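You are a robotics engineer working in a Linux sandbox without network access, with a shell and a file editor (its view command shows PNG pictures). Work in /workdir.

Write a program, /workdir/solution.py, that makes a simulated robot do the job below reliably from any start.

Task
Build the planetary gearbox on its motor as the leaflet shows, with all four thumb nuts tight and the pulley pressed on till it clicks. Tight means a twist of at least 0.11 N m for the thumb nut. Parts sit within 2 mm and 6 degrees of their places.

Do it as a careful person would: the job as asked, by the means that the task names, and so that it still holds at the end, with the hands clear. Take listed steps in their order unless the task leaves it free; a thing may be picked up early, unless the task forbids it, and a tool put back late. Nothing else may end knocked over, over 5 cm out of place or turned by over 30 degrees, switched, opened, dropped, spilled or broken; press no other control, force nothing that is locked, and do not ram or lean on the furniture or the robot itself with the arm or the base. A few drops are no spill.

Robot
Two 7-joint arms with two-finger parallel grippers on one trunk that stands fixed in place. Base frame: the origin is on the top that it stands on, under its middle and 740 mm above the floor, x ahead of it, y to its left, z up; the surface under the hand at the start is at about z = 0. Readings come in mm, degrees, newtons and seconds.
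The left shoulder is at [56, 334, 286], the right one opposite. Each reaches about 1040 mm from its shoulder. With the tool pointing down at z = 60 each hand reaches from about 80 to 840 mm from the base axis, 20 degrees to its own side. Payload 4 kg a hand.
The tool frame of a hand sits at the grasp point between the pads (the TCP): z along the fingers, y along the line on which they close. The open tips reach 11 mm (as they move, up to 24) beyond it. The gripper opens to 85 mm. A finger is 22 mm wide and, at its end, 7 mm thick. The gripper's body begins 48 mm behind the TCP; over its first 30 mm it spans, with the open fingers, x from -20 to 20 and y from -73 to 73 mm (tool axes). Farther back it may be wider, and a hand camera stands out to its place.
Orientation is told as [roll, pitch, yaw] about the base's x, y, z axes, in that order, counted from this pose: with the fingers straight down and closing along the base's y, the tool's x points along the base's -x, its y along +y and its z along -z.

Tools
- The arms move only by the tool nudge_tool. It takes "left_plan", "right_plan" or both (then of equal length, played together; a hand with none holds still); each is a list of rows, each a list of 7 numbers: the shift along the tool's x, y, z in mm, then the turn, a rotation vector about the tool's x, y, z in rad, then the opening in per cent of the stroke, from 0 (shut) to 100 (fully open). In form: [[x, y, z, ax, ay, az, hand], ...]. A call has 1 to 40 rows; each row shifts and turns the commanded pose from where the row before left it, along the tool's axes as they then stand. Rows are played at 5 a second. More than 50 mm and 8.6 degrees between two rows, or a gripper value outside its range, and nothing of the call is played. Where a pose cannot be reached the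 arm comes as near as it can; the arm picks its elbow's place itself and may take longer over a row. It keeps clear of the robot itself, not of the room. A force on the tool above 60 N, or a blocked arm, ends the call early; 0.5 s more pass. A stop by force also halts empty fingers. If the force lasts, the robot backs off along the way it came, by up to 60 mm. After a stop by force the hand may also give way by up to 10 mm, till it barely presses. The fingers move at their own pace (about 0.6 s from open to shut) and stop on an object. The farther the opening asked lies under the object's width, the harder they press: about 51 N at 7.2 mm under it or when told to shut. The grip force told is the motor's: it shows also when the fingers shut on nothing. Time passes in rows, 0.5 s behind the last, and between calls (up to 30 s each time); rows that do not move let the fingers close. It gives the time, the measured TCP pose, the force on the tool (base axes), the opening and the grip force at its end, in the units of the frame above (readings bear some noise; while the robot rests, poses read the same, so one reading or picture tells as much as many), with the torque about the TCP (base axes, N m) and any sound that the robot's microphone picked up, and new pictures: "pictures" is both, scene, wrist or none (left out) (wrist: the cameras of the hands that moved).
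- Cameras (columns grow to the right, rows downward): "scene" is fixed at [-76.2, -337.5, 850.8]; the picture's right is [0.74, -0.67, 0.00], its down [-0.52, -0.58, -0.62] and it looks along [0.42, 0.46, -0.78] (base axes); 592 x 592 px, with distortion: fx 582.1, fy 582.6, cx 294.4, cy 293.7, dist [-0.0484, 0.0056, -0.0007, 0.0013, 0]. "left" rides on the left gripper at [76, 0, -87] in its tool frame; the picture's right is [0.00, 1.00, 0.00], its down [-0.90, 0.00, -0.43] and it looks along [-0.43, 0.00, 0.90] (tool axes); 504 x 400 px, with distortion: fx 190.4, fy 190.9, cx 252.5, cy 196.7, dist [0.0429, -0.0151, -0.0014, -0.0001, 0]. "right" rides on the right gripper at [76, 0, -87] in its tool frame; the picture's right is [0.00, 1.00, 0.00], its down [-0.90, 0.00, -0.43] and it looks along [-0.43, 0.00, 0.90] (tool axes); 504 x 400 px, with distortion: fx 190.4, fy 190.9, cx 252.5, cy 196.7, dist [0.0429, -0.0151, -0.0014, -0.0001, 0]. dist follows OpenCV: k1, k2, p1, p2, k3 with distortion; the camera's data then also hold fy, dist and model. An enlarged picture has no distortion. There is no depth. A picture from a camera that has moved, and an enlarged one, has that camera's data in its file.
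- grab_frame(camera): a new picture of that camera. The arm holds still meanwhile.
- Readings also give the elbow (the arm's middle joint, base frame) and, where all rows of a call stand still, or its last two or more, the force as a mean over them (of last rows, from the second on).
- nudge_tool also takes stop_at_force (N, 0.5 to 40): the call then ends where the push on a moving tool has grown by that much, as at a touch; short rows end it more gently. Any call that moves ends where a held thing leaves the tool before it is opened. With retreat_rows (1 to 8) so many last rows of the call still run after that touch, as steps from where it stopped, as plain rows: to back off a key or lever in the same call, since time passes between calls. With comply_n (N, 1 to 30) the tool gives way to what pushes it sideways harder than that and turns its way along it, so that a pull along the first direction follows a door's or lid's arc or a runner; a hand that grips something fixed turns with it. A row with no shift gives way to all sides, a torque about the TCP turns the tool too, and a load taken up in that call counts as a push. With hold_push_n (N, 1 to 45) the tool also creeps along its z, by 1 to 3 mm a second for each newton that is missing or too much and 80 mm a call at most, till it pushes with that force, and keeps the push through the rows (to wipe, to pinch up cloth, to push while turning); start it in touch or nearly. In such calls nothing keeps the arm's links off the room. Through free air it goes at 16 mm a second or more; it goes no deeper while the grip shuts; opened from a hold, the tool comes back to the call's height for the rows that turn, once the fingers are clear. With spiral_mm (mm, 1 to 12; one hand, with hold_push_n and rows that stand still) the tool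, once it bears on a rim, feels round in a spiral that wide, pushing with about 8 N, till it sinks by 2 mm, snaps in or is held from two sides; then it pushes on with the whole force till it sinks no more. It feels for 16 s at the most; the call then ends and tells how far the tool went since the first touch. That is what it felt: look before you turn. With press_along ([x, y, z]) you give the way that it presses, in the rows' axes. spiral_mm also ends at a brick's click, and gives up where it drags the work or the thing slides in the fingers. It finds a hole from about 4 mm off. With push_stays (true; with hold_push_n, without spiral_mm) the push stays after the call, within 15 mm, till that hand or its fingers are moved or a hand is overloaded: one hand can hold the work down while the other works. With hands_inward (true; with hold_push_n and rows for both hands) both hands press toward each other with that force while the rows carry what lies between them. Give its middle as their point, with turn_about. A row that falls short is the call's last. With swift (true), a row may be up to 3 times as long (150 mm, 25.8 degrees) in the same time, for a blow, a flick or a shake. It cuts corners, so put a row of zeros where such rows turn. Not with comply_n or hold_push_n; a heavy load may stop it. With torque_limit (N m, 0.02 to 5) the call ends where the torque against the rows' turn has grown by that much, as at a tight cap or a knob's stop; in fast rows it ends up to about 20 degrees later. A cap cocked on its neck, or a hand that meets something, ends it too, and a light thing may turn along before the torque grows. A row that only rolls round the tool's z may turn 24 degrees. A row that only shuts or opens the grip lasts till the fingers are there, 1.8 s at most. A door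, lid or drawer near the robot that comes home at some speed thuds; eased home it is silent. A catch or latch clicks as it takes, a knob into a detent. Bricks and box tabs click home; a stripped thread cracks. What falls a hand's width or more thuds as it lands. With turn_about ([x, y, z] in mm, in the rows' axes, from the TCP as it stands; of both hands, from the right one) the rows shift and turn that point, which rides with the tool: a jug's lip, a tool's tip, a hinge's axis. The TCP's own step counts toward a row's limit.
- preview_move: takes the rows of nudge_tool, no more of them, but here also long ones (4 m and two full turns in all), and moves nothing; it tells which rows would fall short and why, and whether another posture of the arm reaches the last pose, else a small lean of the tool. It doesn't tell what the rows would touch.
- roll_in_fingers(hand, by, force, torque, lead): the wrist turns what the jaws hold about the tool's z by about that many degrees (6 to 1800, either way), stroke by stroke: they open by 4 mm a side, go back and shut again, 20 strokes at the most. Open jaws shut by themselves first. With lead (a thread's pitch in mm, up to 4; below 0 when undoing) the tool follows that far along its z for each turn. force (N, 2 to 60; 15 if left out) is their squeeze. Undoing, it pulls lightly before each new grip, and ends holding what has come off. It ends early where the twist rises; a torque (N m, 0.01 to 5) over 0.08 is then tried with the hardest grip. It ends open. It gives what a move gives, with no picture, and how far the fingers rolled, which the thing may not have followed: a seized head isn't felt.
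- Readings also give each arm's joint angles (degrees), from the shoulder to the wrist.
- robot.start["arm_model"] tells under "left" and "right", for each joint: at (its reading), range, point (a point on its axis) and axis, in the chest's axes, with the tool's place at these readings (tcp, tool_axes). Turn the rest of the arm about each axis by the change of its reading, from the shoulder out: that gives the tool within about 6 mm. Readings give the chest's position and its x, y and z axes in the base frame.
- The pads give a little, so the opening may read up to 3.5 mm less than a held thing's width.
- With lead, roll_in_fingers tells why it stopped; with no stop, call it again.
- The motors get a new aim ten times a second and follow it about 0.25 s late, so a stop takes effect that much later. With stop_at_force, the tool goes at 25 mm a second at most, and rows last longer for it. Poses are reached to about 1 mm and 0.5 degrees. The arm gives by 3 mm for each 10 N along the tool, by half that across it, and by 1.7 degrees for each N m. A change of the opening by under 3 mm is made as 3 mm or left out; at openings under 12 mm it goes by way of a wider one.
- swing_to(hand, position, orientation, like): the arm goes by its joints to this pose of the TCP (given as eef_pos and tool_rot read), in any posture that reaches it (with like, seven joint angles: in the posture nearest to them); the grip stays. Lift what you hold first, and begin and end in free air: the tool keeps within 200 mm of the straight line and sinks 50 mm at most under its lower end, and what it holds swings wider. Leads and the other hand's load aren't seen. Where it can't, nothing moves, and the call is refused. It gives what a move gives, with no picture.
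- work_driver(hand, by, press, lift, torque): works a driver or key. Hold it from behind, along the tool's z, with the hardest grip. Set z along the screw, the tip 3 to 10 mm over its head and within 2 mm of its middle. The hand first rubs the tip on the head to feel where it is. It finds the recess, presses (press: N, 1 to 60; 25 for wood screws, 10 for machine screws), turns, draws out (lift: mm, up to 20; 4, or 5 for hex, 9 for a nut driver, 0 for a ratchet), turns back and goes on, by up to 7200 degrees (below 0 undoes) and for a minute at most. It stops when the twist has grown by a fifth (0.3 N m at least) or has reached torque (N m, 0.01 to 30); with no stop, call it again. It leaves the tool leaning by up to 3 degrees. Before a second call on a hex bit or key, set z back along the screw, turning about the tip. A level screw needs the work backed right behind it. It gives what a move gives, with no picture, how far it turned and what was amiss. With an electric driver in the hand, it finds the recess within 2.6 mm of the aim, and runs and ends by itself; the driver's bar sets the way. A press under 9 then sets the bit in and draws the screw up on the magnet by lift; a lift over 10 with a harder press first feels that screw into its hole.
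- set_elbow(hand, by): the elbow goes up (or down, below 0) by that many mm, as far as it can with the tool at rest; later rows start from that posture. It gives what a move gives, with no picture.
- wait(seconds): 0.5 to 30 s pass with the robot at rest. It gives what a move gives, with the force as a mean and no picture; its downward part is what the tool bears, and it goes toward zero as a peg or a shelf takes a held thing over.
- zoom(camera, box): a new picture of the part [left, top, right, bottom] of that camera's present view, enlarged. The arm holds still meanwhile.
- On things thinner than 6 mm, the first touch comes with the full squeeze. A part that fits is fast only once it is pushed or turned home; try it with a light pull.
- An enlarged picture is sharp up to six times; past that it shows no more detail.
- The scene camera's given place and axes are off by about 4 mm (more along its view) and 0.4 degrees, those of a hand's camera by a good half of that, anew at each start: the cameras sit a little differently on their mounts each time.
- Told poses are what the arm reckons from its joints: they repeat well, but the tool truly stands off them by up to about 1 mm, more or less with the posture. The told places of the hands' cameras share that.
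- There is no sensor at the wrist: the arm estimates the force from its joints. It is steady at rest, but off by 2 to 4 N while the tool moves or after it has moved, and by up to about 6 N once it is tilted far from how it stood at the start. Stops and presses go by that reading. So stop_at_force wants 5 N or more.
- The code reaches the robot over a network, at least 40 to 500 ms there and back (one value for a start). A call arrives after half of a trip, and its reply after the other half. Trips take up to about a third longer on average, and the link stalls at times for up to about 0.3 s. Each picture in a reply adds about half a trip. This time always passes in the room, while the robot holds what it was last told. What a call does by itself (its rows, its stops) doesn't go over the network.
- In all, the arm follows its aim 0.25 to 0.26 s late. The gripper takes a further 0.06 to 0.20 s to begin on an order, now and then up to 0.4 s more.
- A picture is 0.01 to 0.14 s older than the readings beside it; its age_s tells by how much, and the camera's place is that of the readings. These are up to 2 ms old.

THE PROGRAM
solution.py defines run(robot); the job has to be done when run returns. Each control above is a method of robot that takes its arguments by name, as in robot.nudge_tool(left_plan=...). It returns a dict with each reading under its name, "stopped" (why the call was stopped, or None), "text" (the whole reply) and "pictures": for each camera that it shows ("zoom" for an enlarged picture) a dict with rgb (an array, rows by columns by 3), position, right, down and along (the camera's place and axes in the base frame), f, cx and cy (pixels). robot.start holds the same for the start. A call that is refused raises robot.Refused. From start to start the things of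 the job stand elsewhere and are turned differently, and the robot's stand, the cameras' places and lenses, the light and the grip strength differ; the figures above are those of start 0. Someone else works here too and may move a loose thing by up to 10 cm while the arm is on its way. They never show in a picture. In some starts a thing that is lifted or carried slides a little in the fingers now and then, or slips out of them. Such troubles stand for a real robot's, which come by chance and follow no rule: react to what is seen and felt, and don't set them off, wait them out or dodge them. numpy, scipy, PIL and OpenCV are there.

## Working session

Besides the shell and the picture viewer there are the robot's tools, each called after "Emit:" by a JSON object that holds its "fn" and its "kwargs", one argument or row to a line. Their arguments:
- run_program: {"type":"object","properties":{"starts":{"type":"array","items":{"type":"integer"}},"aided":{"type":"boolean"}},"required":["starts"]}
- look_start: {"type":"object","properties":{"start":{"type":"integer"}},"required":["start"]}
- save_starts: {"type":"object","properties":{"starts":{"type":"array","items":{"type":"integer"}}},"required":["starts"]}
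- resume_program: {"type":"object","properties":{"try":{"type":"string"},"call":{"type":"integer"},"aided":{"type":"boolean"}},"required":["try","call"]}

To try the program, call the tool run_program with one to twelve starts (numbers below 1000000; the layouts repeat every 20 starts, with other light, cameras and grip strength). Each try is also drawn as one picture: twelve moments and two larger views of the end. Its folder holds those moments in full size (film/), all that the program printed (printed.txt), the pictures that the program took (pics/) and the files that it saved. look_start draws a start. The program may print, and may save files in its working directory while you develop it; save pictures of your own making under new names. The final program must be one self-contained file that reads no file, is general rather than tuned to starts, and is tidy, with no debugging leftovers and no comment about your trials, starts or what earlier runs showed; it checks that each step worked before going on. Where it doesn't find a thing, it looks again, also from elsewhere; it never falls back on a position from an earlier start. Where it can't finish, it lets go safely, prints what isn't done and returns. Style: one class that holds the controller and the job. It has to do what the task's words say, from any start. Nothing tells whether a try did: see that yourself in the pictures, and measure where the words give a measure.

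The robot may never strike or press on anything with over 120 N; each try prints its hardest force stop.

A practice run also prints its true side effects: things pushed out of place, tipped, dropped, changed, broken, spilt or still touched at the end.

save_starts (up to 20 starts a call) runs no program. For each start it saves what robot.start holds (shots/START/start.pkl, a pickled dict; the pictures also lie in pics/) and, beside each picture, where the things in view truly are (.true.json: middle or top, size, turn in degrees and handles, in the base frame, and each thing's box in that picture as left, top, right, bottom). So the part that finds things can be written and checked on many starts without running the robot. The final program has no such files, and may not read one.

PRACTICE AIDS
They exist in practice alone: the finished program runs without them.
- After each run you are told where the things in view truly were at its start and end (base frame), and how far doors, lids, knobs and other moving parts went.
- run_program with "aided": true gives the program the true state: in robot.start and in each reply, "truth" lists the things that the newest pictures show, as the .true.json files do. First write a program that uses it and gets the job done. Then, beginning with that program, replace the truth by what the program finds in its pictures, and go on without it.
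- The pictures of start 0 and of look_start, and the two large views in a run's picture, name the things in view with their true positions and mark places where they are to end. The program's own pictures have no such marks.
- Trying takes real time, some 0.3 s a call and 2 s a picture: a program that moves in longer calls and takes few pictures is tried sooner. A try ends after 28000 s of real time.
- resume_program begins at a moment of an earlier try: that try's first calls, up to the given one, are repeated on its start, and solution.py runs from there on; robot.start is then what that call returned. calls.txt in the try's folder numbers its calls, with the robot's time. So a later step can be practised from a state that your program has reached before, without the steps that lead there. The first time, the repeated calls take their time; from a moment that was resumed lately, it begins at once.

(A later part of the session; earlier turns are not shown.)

```bash
cd /workdir/dev; cat src/0_head.py src/1_motion.py
```

```text
"""Builds the planetary gearbox on its motor, in the order of the leaflet.

Lengths are in mm and angles in degrees. A pose is a rotation R and a place t in the base
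frame; a part's own frame has its origin in the middle of its underside.
"""
from types import SimpleNamespace as Record

import cv2
import numpy as np
from scipy import ndimage
from scipy.spatial.transform import Rotation

UP = np.array([0.0, 0.0, 1.0])
SIDE = {"left": 1, "right": -1}
DOWN = np.diag([-1.0, 1.0, -1.0])       # the tool's axes at roll, pitch and yaw 0


def turn(axis, angle):
    return Rotation.from_euler(axis, angle, degrees=True).as_matrix()


def wrap(angle, period=360):
    return (angle + period / 2) % period - period / 2


def yaw_of(R):
    return np.degrees(np.arctan2(R[1, 0] - R[0, 1], R[0, 0] + R[1, 1]))


def tilt_of(R):
    return np.degrees(np.arccos(np.clip(R[2, 2], -1, 1)))


def polar(radius, angle):
    angle = np.radians(angle)
    return np.stack([radius * np.cos(angle), radius * np.sin(angle)], -1)


def disc(radius):
    size = 2 * int(round(radius)) + 1
    return cv2.getStructuringElement(cv2.MORPH_ELLIPSE, (size, size))


# A shape is a list of bodies: (is it cut away, its level outlines from the bottom up).

def lathe(profile, at=(0, 0), cut=False):
    n = int(np.clip(6 * max(r for r, _ in profile), 24, 96))
    return cut, [np.c_[polar(r, np.arange(n) * 360 / n) + at, np.full(n, z)] for r, z in profile]


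def prism(outline, bottom, top, cut=False):
    return cut, [np.c_[outline, np.full(len(outline), z)] for z in (bottom, top)]


def slab(half_x, half_y, corner):
    inner = np.array([half_x - corner, half_y - corner])
    return np.concatenate([polar(corner, a + np.linspace(0, 90, 7)) + np.sign(polar(1, a + 45)) * inner
                           for a in (0, 90, 180, 270)])


def teeth(count, flank):
    """Outline of a gear from the radii and half widths along one tooth's flank."""
    tooth = [(r, -np.degrees(w / r)) for r, w in flank] + [(r, np.degrees(w / r)) for r, w in flank[::-1]]
    return np.array([polar(r, a + 360 * k / count) for k in range(count) for r, a in tooth])


STUDS = np.array([(24, 24), (-24, -24), (-24, 24), (24, -24)])
PINS = polar(15.75, np.array([0, 120, 240]))
GEAR_BORE = lathe([(2.7, 0), (2.7, 16.4), (3.3, 17)], cut=True)
SHAPES = {
    "motor": [prism(slab(30, 52, 4), 0, 4), prism(slab(21, 21, 4), 4, 45), prism(slab(30, 30, 6), 45, 50),
              lathe([(8.3, 50), (8.3, 55.5), (7.8, 56)]), lathe([(2.4, 56), (2.4, 71.2), (1.4, 72.4)]),
              *[lathe([(2.5, 50), (2.5, 95), (1, 97)], at) for at in STUDS]],
    "sun": [prism(teeth(9, [(4.9, .85), (6.6, .85), (8.3, .15)]), 0, 9.5),
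            lathe([(5.7, 10), (5.7, 16.6), (5.3, 17)]), GEAR_BORE],
    "carrier": [lathe([(21.5, 0), (21.5, 5.5)]), lathe([(8.8, 0), (8.8, 5.5)], cut=True),
                *[lathe([(2.5, 5.5), (2.5, 27), (1.5, 28)], at) for at in PINS]],
    "ring": [prism(slab(30, 30, 6), 0, 17), lathe([(26.5, 16), (26.5, 17)], cut=True),
             lathe([(23.3, 0), (23.3, 16)], cut=True),
             *[lathe([(2.75, 0), (2.75, 16), (3.7, 17)], at, True) for at in STUDS]],
    "planet": [prism(teeth(12, [(7.1, .85), (8.8, .85), (10.6, .15)]), 0, 9.5),
               lathe([(6.5, 10), (6.5, 16.6), (6.1, 17)]), GEAR_BORE],
    "plate": [lathe([(21.5, 0), (21.5, 5.5)]), lathe([(4, 5.5), (4, 32), (3, 33)]),
              *[lathe([(2.8, 0), (2.8, 5.5)], at, True) for at in PINS]],
    "cover": [prism(slab(30, 30, 6), 0, 23), lathe([(8, 12), (8, 16)], cut=True),
              lathe([(12.2, 16), (12.2, 22.2), (13, 23)], cut=True),
              *[lathe([(2.8, 0), (2.8, 22.2), (3.65, 23)], at, True) for at in STUDS]],
    "bearing": [lathe([(12, 0), (12, 6.7), (11.7, 7)]), lathe([(10.5, 7)]), lathe([(6, 7)]),
                lathe([(4.2, 0), (4.2, 7)], cut=True)],
    "nut": [lathe([(10, 3.5), (10, 12.5), (9.4, 13)]), lathe([(3.3, 3.5), (3.3, 13)], cut=True)],
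    "pulley": [lathe([(13, 1), (13, 2.5)]), lathe([(11.5, 2.5), (11.5, 17)]), lathe([(13, 17), (13, 18.5)])],
    "stand": [lathe([(26, 0), (26, 4)]), lathe([(8, 4), (8, 18)])],
    "finger": [prism(slab(11, 3.25, .5) + [0, 3.25], 0, 38), prism(slab(7.5, 6.6, .5) + [0, 6.6], 6, 44),
               prism(slab(19, 15, .5) + [0, 16], 44, 80)],
}

# Colours, as ranges of log(red / green), log(green / blue) and log brightness, less the table's.
RED = (.45, 9), (-9, .2), (-9, 9)
GREEN = (-9, -.35), (-.1, 9), (-9, 9)
BLUE = (-9, -.3), (-9, -.5), (-9, 9)
ORANGE = (.24, .7), (.3, 9), (-9, 9)
YELLOW = (-.15, .15), (.25, 9), (-9, 9)
BRASS = (-.15, .3), (.12, .75), (-9, 9)
GLARE = (-.35, .15), (-.45, .75), (.25, 9)
PALE = (-.3, -.04), (-.45, -.11), (-.15, 9)
GREY = (-.4, -.03), (-.55, -.1), (-9, 9)
SLATE = (-.4, -.05), (-.55, -.12), (-9, -.3)
BLACK = (-.4, .15), (-.55, .1), (-9, -.9)

ANY = -9, 9


def table(fields, rows):
    return {name: Record(**dict(zip(fields.split(), values))) for name, *values in rows}


# count: how many there are; period: the turn that leaves it looking the same (0 if round);
# radius, height: its bulk; rest: how high it lies at the start; face: radius and height of a circle
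# that bears its colour; eye: how much brighter its middle is than that; least: merit of a true find.
KINDS = table("count period radius height rest face eye least colours", [
    ("motor", 1, 180, 42, 97, 0, (20, 50), ANY, .35, [GREY, BLACK]),
    ("sun", 1, 40, 8.4, 17, 0, (4.5, 17), ANY, .28, [YELLOW]),
    ("carrier", 1, 120, 21.5, 28, 0, (19.5, 5.5), ANY, .3, [BLUE]),
    ("ring", 1, 90, 34, 17, 0, (28.5, 17), ANY, .3, [PALE]),
    ("planet", 3, 30, 10.6, 17, 0, (5, 17), ANY, .2, [RED]),
    ("plate", 1, 120, 21.5, 33, 0, (10, 5.5), ANY, .3, [GREEN]),
    ("cover", 1, 90, 34, 23, 0, (22, 23), ANY, .25, [ORANGE]),
    ("bearing", 1, 0, 12, 7, 11, (8.2, 7), (.3, 9), .22, [SLATE, BLACK]),
    ("nut", 4, 0, 10, 13, 0, (6.5, 13), ANY, .42, [BRASS, GLARE]),
    ("pulley", 1, 0, 13, 18.5, 0, (8.2, 18.5), (-.3, .3), .48, [SLATE, BLACK])])

# width: what the jaws hold, with the finger tips low above the part's underside; bulk: its widest;
# every: the steps in which the jaws can be turned round it; entry, seat: how high its underside is
# when it first meets the gearbox, and when it is home.
GRIPS = table("width low bulk every entry seat", [
    ("sun", 11.4, 11, 16.4, 5, 72.4, 56),
    ("carrier", 43, 1, 43, 5, 73, 50),
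    ("ring", 60, 4, 60, 90, 97, 50),
    ("planet", 13, 12, 21, 2.5, 78, 56),
    ("plate", 8, 14, 43, 5, 78, 73),
    ("cover", 60, 7, 60, 90, 106, 67),
    ("bearing", 24, 2, 24, 5, 106, 83),
    ("nut", 20, 4, 20, 5, 97, 90),
    ("pulley", 26, 1.5, 26, 5, 106, 91)])

CRUISE = 190                            # the tool's height on its way between two places
MAP_CELL = 4                            # the map of the table top that is free of tall things
MAP_X, MAP_Y = np.arange(-200, 800, MAP_CELL), np.arange(-800, 800, MAP_CELL)


class Gearbox:
    """Controller and job: finds the parts, then takes and seats them one by one."""

    def __init__(self, robot):
        self.robot, self.reply = robot, robot.start
        self.models = {name: self.make_model(bodies) for name, bodies in SHAPES.items()}
        self.aim = {hand: self.tool(hand) for hand in SIDE}
        self.opening = {hand: min(85, self.reply[hand + "_width"]) for hand in SIDE}
        self.camera = {}
        for hand in SIDE:
            picture = self.reply["pictures"][hand]
            self.camera[hand] = Record(**vars(self.within(self.tool(hand), self.camera_pose(picture))),
                                       f=picture["f"], centre=np.array([picture["cx"], picture["cy"]]),
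                                       size=np.array(picture["rgb"].shape[1::-1]), error=np.zeros(6))
        self.motor = None               # as the survey saw it
        self.motor_for = {}             # as each hand reckons it
        self.loose, self.fixed = [], []
        self.built = []                 # in the motor's frame
        self.held = None                # in the frame of the working hand
        self.working = None
        self.open_map = np.zeros((len(MAP_X), len(MAP_Y)), bool)
        self.room = None

    def note(self, *words):
        print(*words)

    # ------------------------------------------------------------------ poses and moves

    @staticmethod
    def onto(frame, thing):
        """A thing's pose, given in a frame, in that frame's parent."""
        return Record(**{**vars(thing), "R": frame.R @ thing.R, "t": frame.t + frame.R @ thing.t})

    @staticmethod
    def within(frame, thing):
        return Record(**{**vars(thing), "R": frame.R.T @ thing.R, "t": (thing.t - frame.t) @ frame.R})

    @staticmethod
    def raised(pose, by):
        return Record(**{**vars(pose), "t": pose.t + by * UP})

    @staticmethod
    def pointing(heading, tilt=0):
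        """The tool's axes, fingers down, with its camera toward a heading and tilted up."""
        return turn("z", heading) @ np.diag([1.0, -1, -1]) @ turn("y", tilt)

    @staticmethod
    def tip(width):
        """How far the finger tips reach beyond the TCP at an opening."""
        return np.sqrt(57.15 ** 2 - (width / 2 - 5.7) ** 2) - 32.9

    def tool(self, hand):
        return Record(R=turn("xyz", self.reply[hand + "_tool_rot"]) @ DOWN, t=np.array(self.reply[hand + "_eef_pos"]))

    def fingers(self, hand):
        width = self.reply[hand + "_width"]
        return [self.onto(self.tool(hand), Record(kind="finger", R=np.diag([-side, side, -1.0]),
                                                  t=np.array([0, side * width / 2, self.tip(width)])))
                for side in (1, -1)]

    @staticmethod
    def joints(hand, pose):
        """Joint angles for a pose with the elbow straight above the arm's line, or None."""
        side, upper, fore = SIDE[hand], 420.8, 314.4
        wrist = pose.t - 309.5 * pose.R[:, 2] - [60, 330 * side, 286]
        span = np.linalg.norm(wrist)
        bend = (span ** 2 - upper ** 2 - fore ** 2) / (2 * upper * fore)
        if abs(bend) > 1:
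            return None
        elbow, swing = np.arccos(bend), np.degrees(np.arctan2(wrist[1], wrist[0]))
        shoulder = np.degrees(np.arccos(wrist[2] / span) - np.arctan2(fore * np.sin(elbow), upper + fore * bend))
        forearm = turn("z", swing) @ turn("y", shoulder + np.degrees(elbow))
        rest = forearm.T @ pose.R @ turn("z", 180)
        a, b, c = np.degrees([np.arctan2(rest[1, 2], rest[0, 2]), np.arccos(np.clip(rest[2, 2], -1, 1)),
                              np.arctan2(rest[2, 1], -rest[2, 0])])
        return np.array([-side * swing, shoulder, 0, np.degrees(elbow), side * a, b, side * c])

    def rows(self, hand, pose, step):
        """Rows that lead straight from the commanded pose to another."""
        start = self.aim[hand]
        twist = Rotation.from_matrix(start.R.T @ pose.R).as_rotvec()
        n = int(max(1, np.ceil(np.linalg.norm(pose.t - start.t) / step), np.ceil(np.linalg.norm(twist) / .1)))
        return [[*map(float, (pose.t - start.t) / n @ start.R @ Rotation.from_rotvec(twist * i / n).as_matrix()),
                 *map(float, twist / n), self.opening[hand] / .85] for i in range(n)]

    def play(self, hand, rows, pose, **options):
        """Plays rows that should end at a pose, and tells whether they did."""
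        for i in range(0, len(rows), 40):
            self.reply = self.robot.nudge_tool(**{hand + "_plan": rows[i:i + 40]}, **options)
            if self.reply["stopped"]:
                break
        reached = not self.reply["stopped"] and np.linalg.norm(self.tool(hand).t - pose.t) < 15
        self.aim[hand] = pose if reached and "hold_push_n" not in options else self.tool(hand)
        return reached

    def move(self, hand, pose, step=25, **options):
        return self.play(hand, self.rows(hand, pose, step), pose, **options)

    def stay(self, hand, rows=1, **options):
        return self.play(hand, [[0, 0, 0, 0, 0, 0, self.opening[hand] / .85]] * rows, self.aim[hand], **options)

    def grip(self, hand, opening):
        self.opening[hand] = float(np.clip(opening, 0, 85))
        self.stay(hand, 2)
        return self.reply[hand + "_width"]

    def rise(self, hand, height=CRUISE, **options):
        """Straight up to a height, unless the tool is there already."""
        lack = height - self.aim[hand].t[2]
        return lack < 1 or self.move(hand, self.raised(self.aim[hand], lack), **options)

    def swing(self, hand, pose):
        """Goes by the joints to a pose in free air."""
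        joints = self.joints(hand, pose)
        if joints is None:
            return False
        try:
            self.reply = self.robot.swing_to(
                hand=hand, position=pose.t.tolist(), like=np.clip(joints, -175, 175).tolist(),
                orientation=Rotation.from_matrix(pose.R @ DOWN).as_euler("xyz", degrees=True).tolist())
        except self.robot.Refused:
            return False
        self.aim[hand] = self.tool(hand) if self.reply["stopped"] else pose
        return not self.reply["stopped"]

    def park(self, hand):
        self.rise(hand)
        self.swing(hand, Record(R=self.pointing(0), t=np.array([170.0, 320 * SIDE[hand], 450])))
        if self.working == hand:
            self.working = None

    def travel(self, hand, pose, height=CRUISE):
        """Brings the tool above a pose, with the other arm out of the way."""
        if self.working not in (hand, None):
            self.park(self.working)
        self.working = hand
        above = self.raised(pose, max(0, height - pose.t[2]))
        now = self.aim[hand]
        if np.linalg.norm((now.t - above.t)[:2]) < 15 and tilt_of(now.R.T @ pose.R) < 5 \
                and abs(yaw_of(now.R.T @ pose.R)) < 10:
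            return self.move(hand, above)
        self.rise(hand)
        return self.swing(hand, above)

    # ------------------------------------------------------------------ room for the hand

    def hand_points(self, opening, width):
        """Points on the hand in the tool's frame, and how far each should keep from things."""
        half, tip = opening / 2, self.tip(width)
        boxes = [((-11, 11), (half, half + 6.5), (tip - 38, tip), 2.8, 0),
                 ((-7.5, 7.5), (half + 6.5, half + 13.2), (tip - 44, tip - 6), 3.8, 0),
                 ((-20, 20), (half + 12, half + 31), (-60, tip - 44), 10, 2),
                 ((-20, 20), (0, 73), (-100, -60), 15, 4),
                 ((-54, 38), (0, 38), (-135, -82), 19, 4),
                 ((61, 105), (0, 22), (-121, -77), 15, 4),
                 ((-46, 80), (0, 46), (-172, -135), 25, 4),
                 ((-42, 42), (0, 42), (-350, -172), 30, 6)]
        points = []
        for *spans, step, margin in boxes:
            grid = np.stack(np.meshgrid(*(np.linspace(a, b, 1 + int(np.ceil((b - a) / step))) for a, b in spans)), -1)
            grid = grid.reshape(-1, 3)
            on_edge = np.isclose(grid[:, :, None], spans).any(2).sum(1) >= 2
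            points.append(np.c_[grid, np.full(len(grid), margin)][on_edge | (grid[:, 2] == spans[2][1])])
        points = np.concatenate(points)
        points = np.r_[points, points * [1, -1, 1, 1]]
        return points[:, :3], points[:, 3]

    def blocks(self, things):
        """Upright blocks that bound some things: middle, half sizes, radius, top and yaw."""
        return np.array([[*(thing.t + thing.R @ [x, y, 0])[:2], half_x, half_y, radius, thing.t[2] + top, yaw_of(thing.R)]
                         for thing in things for x, y, half_x, half_y, radius, top in self.models[thing.kind].blocks])

    def robot_blocks(self, hand):
        """The trunk, the arms' feet and the parked hand, each with a margin round it."""
        side = SIDE[hand]
        posts = [(0, 0, 46, 100), (45, 0, 27, 112), (-10, 0, 27, 140), (-35, 0, 22, 240), (-70, 0, 35, 900),
                 (60, 330 * side, 46, 330), (60, -330 * side, 46, 900), (170, -320 * side, 75, 900)]
        return np.array([[x, y, 999, 999, r + 14, top + 14, 0] for x, y, r, top in posts])

    @staticmethod
    def distance(points, blocks, stretch=1):
        """Each point's distance from the nearest block, with heights stretched."""
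        dx, dy = points[:, :1] - blocks[:, 0], points[:, 1:2] - blocks[:, 1]
        cos, sin = polar(1, blocks[:, 6]).T
        level = np.maximum(np.maximum(abs(dx * cos + dy * sin) - blocks[:, 2], abs(dy * cos - dx * sin) - blocks[:, 3]),
                           np.hypot(dx, dy) - blocks[:, 4])
        return np.maximum(level, stretch * (points[:, 2:] - blocks[:, 5])).min(1)

    def clearance(self, pose, hand_points, blocks):
        """The least room that the hand has at a pose, and on its way down there."""
        points, margins = hand_points
        points = points @ pose.R.T + pose.t
        near = blocks[np.linalg.norm(blocks[:, :2] - pose.t[:2], axis=1) - blocks[:, 4] < 120 + 5 * tilt_of(DOWN @ pose.R)]
        stretch = np.where(margins > 0, 1, 6)[:, None]                      # finger tips may come low
        room = self.distance(points, near, stretch) if len(near) else np.full(len(points), 99.0)
        room = np.where(margins > 0, np.minimum(room, points[:, 2]), room)
        under = points[:, :2] - .5 * points[:, 2:] * self.motor.R[:2, 0]     # the leaflet leans back
        cells = np.clip(np.rint((under - [MAP_X[0], MAP_Y[0]]) / MAP_CELL).astype(int), 0, np.array(self.room.shape) - 1)
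        return (np.minimum(room, self.room[cells[:, 0], cells[:, 1]]) - margins).min()

    def strain(self, hand, pose):
        """How awkward the arm is at a pose and above it; infinite where it cannot get there."""
        worst = 0
        for lift in (0, 45, max(0, CRUISE - pose.t[2])):
            joints = self.joints(hand, self.raised(pose, lift))
            if joints is None or (abs(joints) > [120, 120, 1, 142, 100, 113, 160]).any() or joints[3] < 25 \
                    or joints[5] < 10:
                return np.inf
            worst = max(worst, (joints[6] / 130) ** 4 + (max(0, joints[3] - 132) / 10) ** 2
                        + (max(0, 70 - joints[3]) / 25) ** 2 + (max(0, joints[0] * -1 - 25) / 25) ** 2)
        return worst

    def cost(self, hand, pose, hand_points, blocks):
        strain = self.strain(hand, pose)
        if strain == np.inf:
            return strain
        return strain + 12 * np.exp(-max(self.clearance(pose, hand_points, blocks), -20) / 2)
```

```bash
cd /workdir/dev; cat src/2_vision.py
```

```text
    # ------------------------------------------------------------------ shapes in pictures

    @staticmethod
    def make_model(bodies):
        """A shape's edge points and walls, blocks that bound it, and voxels that tell what it hides."""
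        corners = np.concatenate([outline for _, outlines in bodies for outline in outlines])
        low = corners.min(0) - 1
        voxels = np.zeros(np.ceil(2 * (corners.max(0) + 1 - low)).astype(int)[::-1], np.uint8)
        levels = low[2] + np.arange(len(voxels)) / 2
        points, tangents, walls, blocks = [], [], [], []
        for cut, outlines in bodies:
            for lower, upper in zip(outlines, outlines[1:]):
                bottom, top = lower[0, 2], upper[0, 2]
                for k in np.flatnonzero((levels > bottom - .01) & (levels < top + .01)):
                    section = lower + (upper - lower) * (levels[k] - bottom) / (top - bottom) - low
                    cv2.fillPoly(voxels[k], [np.rint(32 * section[:, :2]).astype(np.int32)], int(not cut), shift=4)
                if top - bottom > 2 and not cut:
                    walls.append((lower, upper))
            if not cut:
                flat = np.concatenate(outlines)[:, :2]
                middle = (flat.min(0) + flat.max(0)) / 2
                reach = np.linalg.norm(flat - middle, axis=1).max()
                blocks.append([*middle, *np.ptp(flat, axis=0) / 2, reach, outlines[-1][0, 2]])
            for outline in outlines:
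                for start, step in zip(outline, np.roll(outline, -1, 0) - outline):
                    n = max(1, round(np.linalg.norm(step)))
                    points += [start + step * (i + .5) / n for i in range(n)]
                    tangents += [step / np.linalg.norm(step)] * n
        return Record(points=np.array(points), tangents=np.array(tangents), walls=walls, blocks=blocks,
                      low=low, solid=ndimage.binary_erosion(voxels))

    def hides(self, thing, points, eye):
        """Which of the points the thing hides from the eye."""
        model = self.models[thing.kind]
        points, eye = (points - thing.t) @ thing.R, (eye - thing.t) @ thing.R
        rays = (eye - points) / np.linalg.norm(eye - points, axis=1, keepdims=True)
        steps = np.r_[np.arange(.6, 8, .6), np.arange(8, 90, 1.5)]
        cells = np.rint(2 * (points[:, None] + rays[:, None] * steps[:, None] - model.low)).astype(int)
        cells = np.clip(cells, 0, np.array(model.solid.shape[::-1]) - 1)
        return model.solid[cells[..., 2], cells[..., 1], cells[..., 0]].any(1)

    def edges(self, view, thing, others=()):
        """The thing's edges and silhouettes that show in a view: points, their pixels and normals."""
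        model, eye = self.models[thing.kind], (view.t - thing.t) @ thing.R
        points, tangents = [model.points], [model.tangents]
        for lower, upper in model.walls:
            facing = (np.cross(np.roll(lower, -1, 0) - lower, upper - lower) * (eye - lower)).sum(1) > 0
            for i in np.flatnonzero(facing != np.roll(facing, 1)):
                length = np.linalg.norm(upper[i] - lower[i])
                along, steps = (upper[i] - lower[i]) / length, np.arange(.7, length - .5)
                points.append(lower[i] + along * steps[:, None])
                tangents.append(np.tile(along, (len(steps), 1)))
        points, tangents = np.concatenate(points) @ thing.R.T + thing.t, np.concatenate(tangents) @ thing.R.T
        for screen in (thing, *others):
            shown = ~self.hides(screen, points, view.t)
            points, tangents = points[shown], tangents[shown]
        pixels = self.project(view, points)
        along = self.project(view, points + .01 * tangents) - pixels
        return points, pixels, along[:, ::-1] * [1, -1] / (np.linalg.norm(along, axis=1, keepdims=True) + 1e-12)

    @staticmethod
    def project(view, points):
        seen = (points - view.t) @ view.R
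        return view.centre + view.f * seen[..., :2] / np.maximum(seen[..., 2:], 1e-3)

    @staticmethod
    def on_level(view, pixel, height):
        ray = view.R @ np.r_[(np.asarray(pixel) - view.centre) / view.f, 1]
        return view.t + ray * (height - view.t[2]) / ray[2]

    @staticmethod
    def make_view(rgb, R, t, f, centre):
        """A pinhole picture with the products of its colour gradients."""
        smooth = cv2.GaussianBlur(np.log(rgb.astype(np.float32) + 25), (0, 0), 1.0)
        dx, dy = cv2.Sobel(smooth, -1, 1, 0, scale=1 / 8), cv2.Sobel(smooth, -1, 0, 1, scale=1 / 8)
        tensor = np.dstack([(dx * dx).sum(2), (dy * dy).sum(2), (dx * dy).sum(2)])
        return Record(rgb=rgb, R=R, t=t, f=f, centre=np.array(centre, float), tensor=tensor)

    def match_edges(self, view, thing, others, reach):
        """For each edge point: how many pixels off the picture's edge lies, how sure that is,
        and by how many pixels the point moves per mm."""
        points, pixels, n = self.edges(view, thing, others)
        if len(points) < 10:
            return np.zeros((1, 3)), np.zeros(1), np.zeros(1), np.zeros((1, 3))
        steps = np.arange(-reach - 1, reach + 1.01, .5)
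        spots = (pixels[:, None] + n[:, None] * steps[:, None]).astype(np.float32)
        xx, yy, xy = np.moveaxis(cv2.remap(view.tensor, spots[..., 0], spots[..., 1], cv2.INTER_LINEAR), 2, 0)
        across = xx * n[:, :1] ** 2 + yy * n[:, 1:] ** 2 + 2 * xy * n[:, :1] * n[:, 1:]
        edge = np.sqrt(np.maximum(2 * across - xx - yy, 0))
        inner = edge[:, 2:-2]
        peak = (inner >= edge[:, 1:-3]) & (inner > edge[:, 3:-1]) & (inner > edge[:, :-4]) & (inner > edge[:, 4:])
        merit = peak * inner / (inner + .03) * np.exp(-.5 * (steps[2:-2] / (.7 * reach)) ** 2)
        best, rows = merit.argmax(1) + 2, np.arange(len(merit))
        before, top, after = (edge[rows, best + k] for k in (-2, 0, 2))
        offsets = steps[best] + np.clip((before - after) / np.minimum(2 * (before - 2 * top + after), -1e-9), -.5, .5)
        weights = (merit.max(1) > 0) * top ** 2 / (top ** 2 + .02 ** 2)
        seen = (points - view.t) @ view.R
        slopes = np.c_[n, -(n * seen[:, :2]).sum(1) / seen[:, 2]] * view.f / seen[:, 2:] @ view.R.T
        return points, offsets, weights, slopes

    @staticmethod
    def solve(jacobian, offsets, weights, reach, so_far, sigma):
        """One robust least-squares step for unknowns that are expected within sigma of zero."""
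        step = np.zeros(len(sigma))
        for _ in range(4):
            trust = weights / (1 + (3 * (offsets - jacobian @ step) / reach) ** 2) / 4
            step = np.linalg.solve(jacobian.T @ (jacobian * trust[:, None]) + np.diag(sigma ** -2.0),
                                   jacobian.T @ (trust * offsets) - so_far / sigma ** 2)
        return step

    def refine(self, view, thing, others=(), shift=5, rise=.3, lean=.01, spin=10, reaches=(6, 4, 3, 2, 2)):
        """The thing, moved till its edges lie on the picture's; score is the share of them that do."""
        fit, moved = Record(kind=thing.kind, R=thing.R, t=thing.t), np.zeros(6)
        sigma = np.r_[shift, shift, rise, np.radians([lean, lean, spin if KINDS[thing.kind].period else .01])]
        for reach in reaches:
            points, offsets, weights, slopes = self.match_edges(view, fit, others, reach)
            jacobian = np.c_[slopes, np.cross(points - fit.t, slopes)]
            step = self.solve(jacobian, offsets, weights, reach, moved, sigma)
            moved += step
            fit.t, fit.R = fit.t + step[:3], Rotation.from_rotvec(step[3:]).as_matrix() @ fit.R
            fit.score = np.mean(weights * (abs(offsets - jacobian @ step) < 1.2))
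        return fit

    def search(self, view, thing, others=(), reach=10, spins=(0,)):
        """The thing at the level place within reach, and at the turn, that suit the picture best."""
        scale = view.f / ((thing.t - view.t) @ view.R[:, 2])
        shrink = 2 if scale > 2.5 else 1
        xx, yy, xy = np.moveaxis(cv2.GaussianBlur(view.tensor, (0, 0), shrink / 2), 2, 0)
        field = (np.dstack([xx - yy, 2 * xy]) / (xx + yy + .015 ** 2)[..., None])[::shrink, ::shrink]
        pad, best = int(reach * scale / shrink) + 1, (-np.inf, thing)
        for spin in spins:
            trial = Record(kind=thing.kind, R=turn("z", spin) @ thing.R, t=thing.t)
            points, pixels, n = self.edges(view, trial, others)
            if len(points) < 10:
                continue
            cells = np.rint(pixels / shrink).astype(int)
            low, size = cells.min(0), np.ptp(cells, axis=0) + 1
            if size.max() > 1000:
                continue
            pattern = np.zeros((size[1], size[0], 2), np.float32)
            np.add.at(pattern, tuple((cells - low).T[::-1]), np.c_[n[:, 0] ** 2 - n[:, 1] ** 2, 2 * n.prod(1)])
            window = cv2.warpAffine(field, np.c_[np.eye(2), pad - low], tuple(map(int, size + 2 * pad)))
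            _, score, _, place = cv2.minMaxLoc(cv2.matchTemplate(window, pattern, cv2.TM_CCORR) / len(points))
            if score > best[0]:
                middle = points.mean(0)
                pixel = self.project(view, middle) + shrink * (np.array(place) - pad)
                trial.t = trial.t + self.on_level(view, pixel, middle[2]) - middle
                best = score, trial
        return best[1]

    def locate(self, view, thing, others=(), reach=10, **freedom):
        """Finds a thing near where it is thought to be, whatever its turn."""
        kind = KINDS[thing.kind]
        spins = np.arange(0, kind.period, min(kind.period / 6, 8)) if kind.period else (0,)
        found = self.search(view, thing, others, reach, spins)
        return self.refine(view, found, others, reaches=(4, 3, 2, 2), **freedom)

    # ------------------------------------------------------------------ finding the parts

    @staticmethod
    def tones(rgb):
        red, green, blue = np.moveaxis(np.log(rgb.astype(np.float32) + 8), -1, 0)
        return np.stack([red - green, green - blue, (red + green + blue) / 3], -1)

    def table_tone(self, rgb):
        """The commonest warm tone of a picture, which is the wood's."""
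        tones = self.tones(cv2.blur(rgb, (5, 5))[::4, ::4]).reshape(-1, 3)
        tones = tones[tones[:, 2] > 3.6]
        counts, reds, yellows = np.histogram2d(tones[:, 0], tones[:, 1], 50, [(-.1, .4), (-.1, .65)])
        warmth = np.clip((reds[:-1, None] + yellows[:-1]) / .3, .05, 1) ** 2
        i, j = np.unravel_index((ndimage.gaussian_filter(counts, 1.5) * warmth).argmax(), counts.shape)
        near = (abs(tones[:, :2] - [reds[i], yellows[j]]) < .06).all(1)
        return np.median(tones[near], 0) if near.any() else np.zeros(3)

    def from_above(self, views, low, high, scale):
        """Pictures taken from one place, redrawn as one plan of the table between two corners."""
        eye = views[0].t
        x, y = np.meshgrid(np.arange(low[0], high[0], scale), np.arange(high[1], low[1], -scale))
        rgb, tones, seen = np.zeros(x.shape + (3,), np.uint8), np.zeros(x.shape + (3,), np.float32), x != x
        for view in views:
            pixels = self.project(view, np.dstack([x, y, 0 * x])).astype(np.float32)
            inside = ((pixels > 1) & (pixels < np.array(view.rgb.shape[1::-1]) - 2)).all(2)
            rgb[inside] = cv2.remap(view.rgb, pixels[..., 0], pixels[..., 1], cv2.INTER_LINEAR)[inside]
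            tones[inside] = self.tones(rgb[inside]) - self.table_tone(view.rgb)
            seen |= inside
        centre = (eye[0] - low[0]) / scale, (high[1] - eye[1]) / scale
        plan = self.make_view(rgb, np.diag([1.0, -1, -1]), eye, eye[2] / scale, centre)
        tones = cv2.GaussianBlur(tones, (0, 0), 1)

        table = seen & (abs(tones) < [.09, .14, .9]).all(2)
        sums = cv2.resize(np.dstack([tones * table[..., None], table]), None, fx=scale / 8, fy=scale / 8,
                          interpolation=cv2.INTER_AREA)
        sums = cv2.resize(cv2.GaussianBlur(sums, (0, 0), 3), x.shape[::-1])
        plan.tones = tones - sums[..., :3] / (sums[..., 3:] + .01)

        table = seen & (abs(plan.tones) < [.07, .1, .7]).all(2)
        pieces, _ = ndimage.label(cv2.morphologyEx(table.astype(np.uint8), cv2.MORPH_OPEN, disc(3 / scale)))
        table = (pieces > 0) & (np.bincount(pieces.ravel()) * scale ** 2 > 1500)[pieces]
        deep = ndimage.distance_transform_edt(~table) * scale > 48
        plan.open = seen & (ndimage.distance_transform_edt(~deep) * scale > 48 if deep.any() else True)
        plan.scale = scale
        return plan

    def silhouette(self, view, thing):
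        pixels = np.rint(self.edges(view, thing)[1]).astype(np.int32)
        mask = np.zeros(view.rgb.shape[:2], np.uint8)
        return cv2.fillConvexPoly(mask, cv2.convexHull(pixels), 1) > 0 if len(pixels) > 2 else mask > 0

    @staticmethod
    def tinted(tones, name):
        boxes = np.array(KINDS[name].colours)
        return np.any([((tones > box[:, 0]) & (tones < box[:, 1])).all(-1) for box in boxes], 0)

    def sample(self, view, picture, thing, radius, height):
        """A picture's values on a circle round the thing's axis."""
        circle = np.c_[polar(radius, np.arange(0, 360, 15)), np.full(24, height)]
        pixels = self.project(view, circle @ thing.R.T + thing.t).astype(np.float32)
        return cv2.remap(picture, pixels[None, :, 0], pixels[None, :, 1], cv2.INTER_NEAREST)[0]

    def candidates(self, plan, name, free):
        """Fits of one kind of part to the patches of its colour, with a merit from shape and colour."""
        kind, found = KINDS[name], []
        tinted = (free & self.tinted(plan.tones, name)).astype(np.float32)
        size = kind.radius / plan.scale
        share = cv2.GaussianBlur(tinted, (0, 0), .6 * size)
        peaks, count = ndimage.label((share == ndimage.maximum_filter(share, int(size))) & (share > .14))
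        for row, column in ndimage.center_of_mass(peaks > 0, peaks, range(1, count + 1)):
            place = self.on_level(plan, (column, row), kind.rest + min(kind.height, 60) / 2)
            guess = Record(kind=name, R=np.eye(3), t=np.r_[place[:2], kind.rest])
            thing = self.locate(plan, guess, reach=.6 * kind.radius + 3)
            body = self.silhouette(plan, thing).astype(np.uint8)
            eye = np.subtract(*(np.median(self.sample(plan, plan.tones, thing, r, kind.face[1])[:, 2])
                                for r in (3, kind.face[0])))
            if body.any() and kind.eye[0] < eye < kind.eye[1]:
                inner, outer = (cv2.dilate(body, disc(r / plan.scale)) > 0 for r in (2, 5))
                spill = tinted[outer & ~inner].sum() / max(1, (outer & ~inner).sum())
                thing.merit = thing.score * self.sample(plan, tinted, thing, *kind.face).mean() * (1 - spill)
                found.append(thing)
        return found

    def detect(self, plan, known):
        """The parts that stand upright in a plan of the table, large ones first."""
        free, found = plan.open.copy(), []
        for thing in known:
            free &= ~self.silhouette(plan, thing)
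        for names in (["cover", "carrier", "plate", "planet"], ["ring"] if self.motor else ["motor", "ring"],
                      ["nut", "sun", "pulley", "bearing"]):
            fits = [thing for name in names for thing in self.candidates(plan, name, free)]
            for thing in sorted(fits, key=lambda fit: -fit.merit):
                body = self.silhouette(plan, thing)
                if thing.merit > KINDS[thing.kind].least and free[body].mean() > .5:
                    free &= cv2.dilate(body.astype(np.uint8), disc(2 / plan.scale)) == 0
                    found.append(thing)
        return found
```

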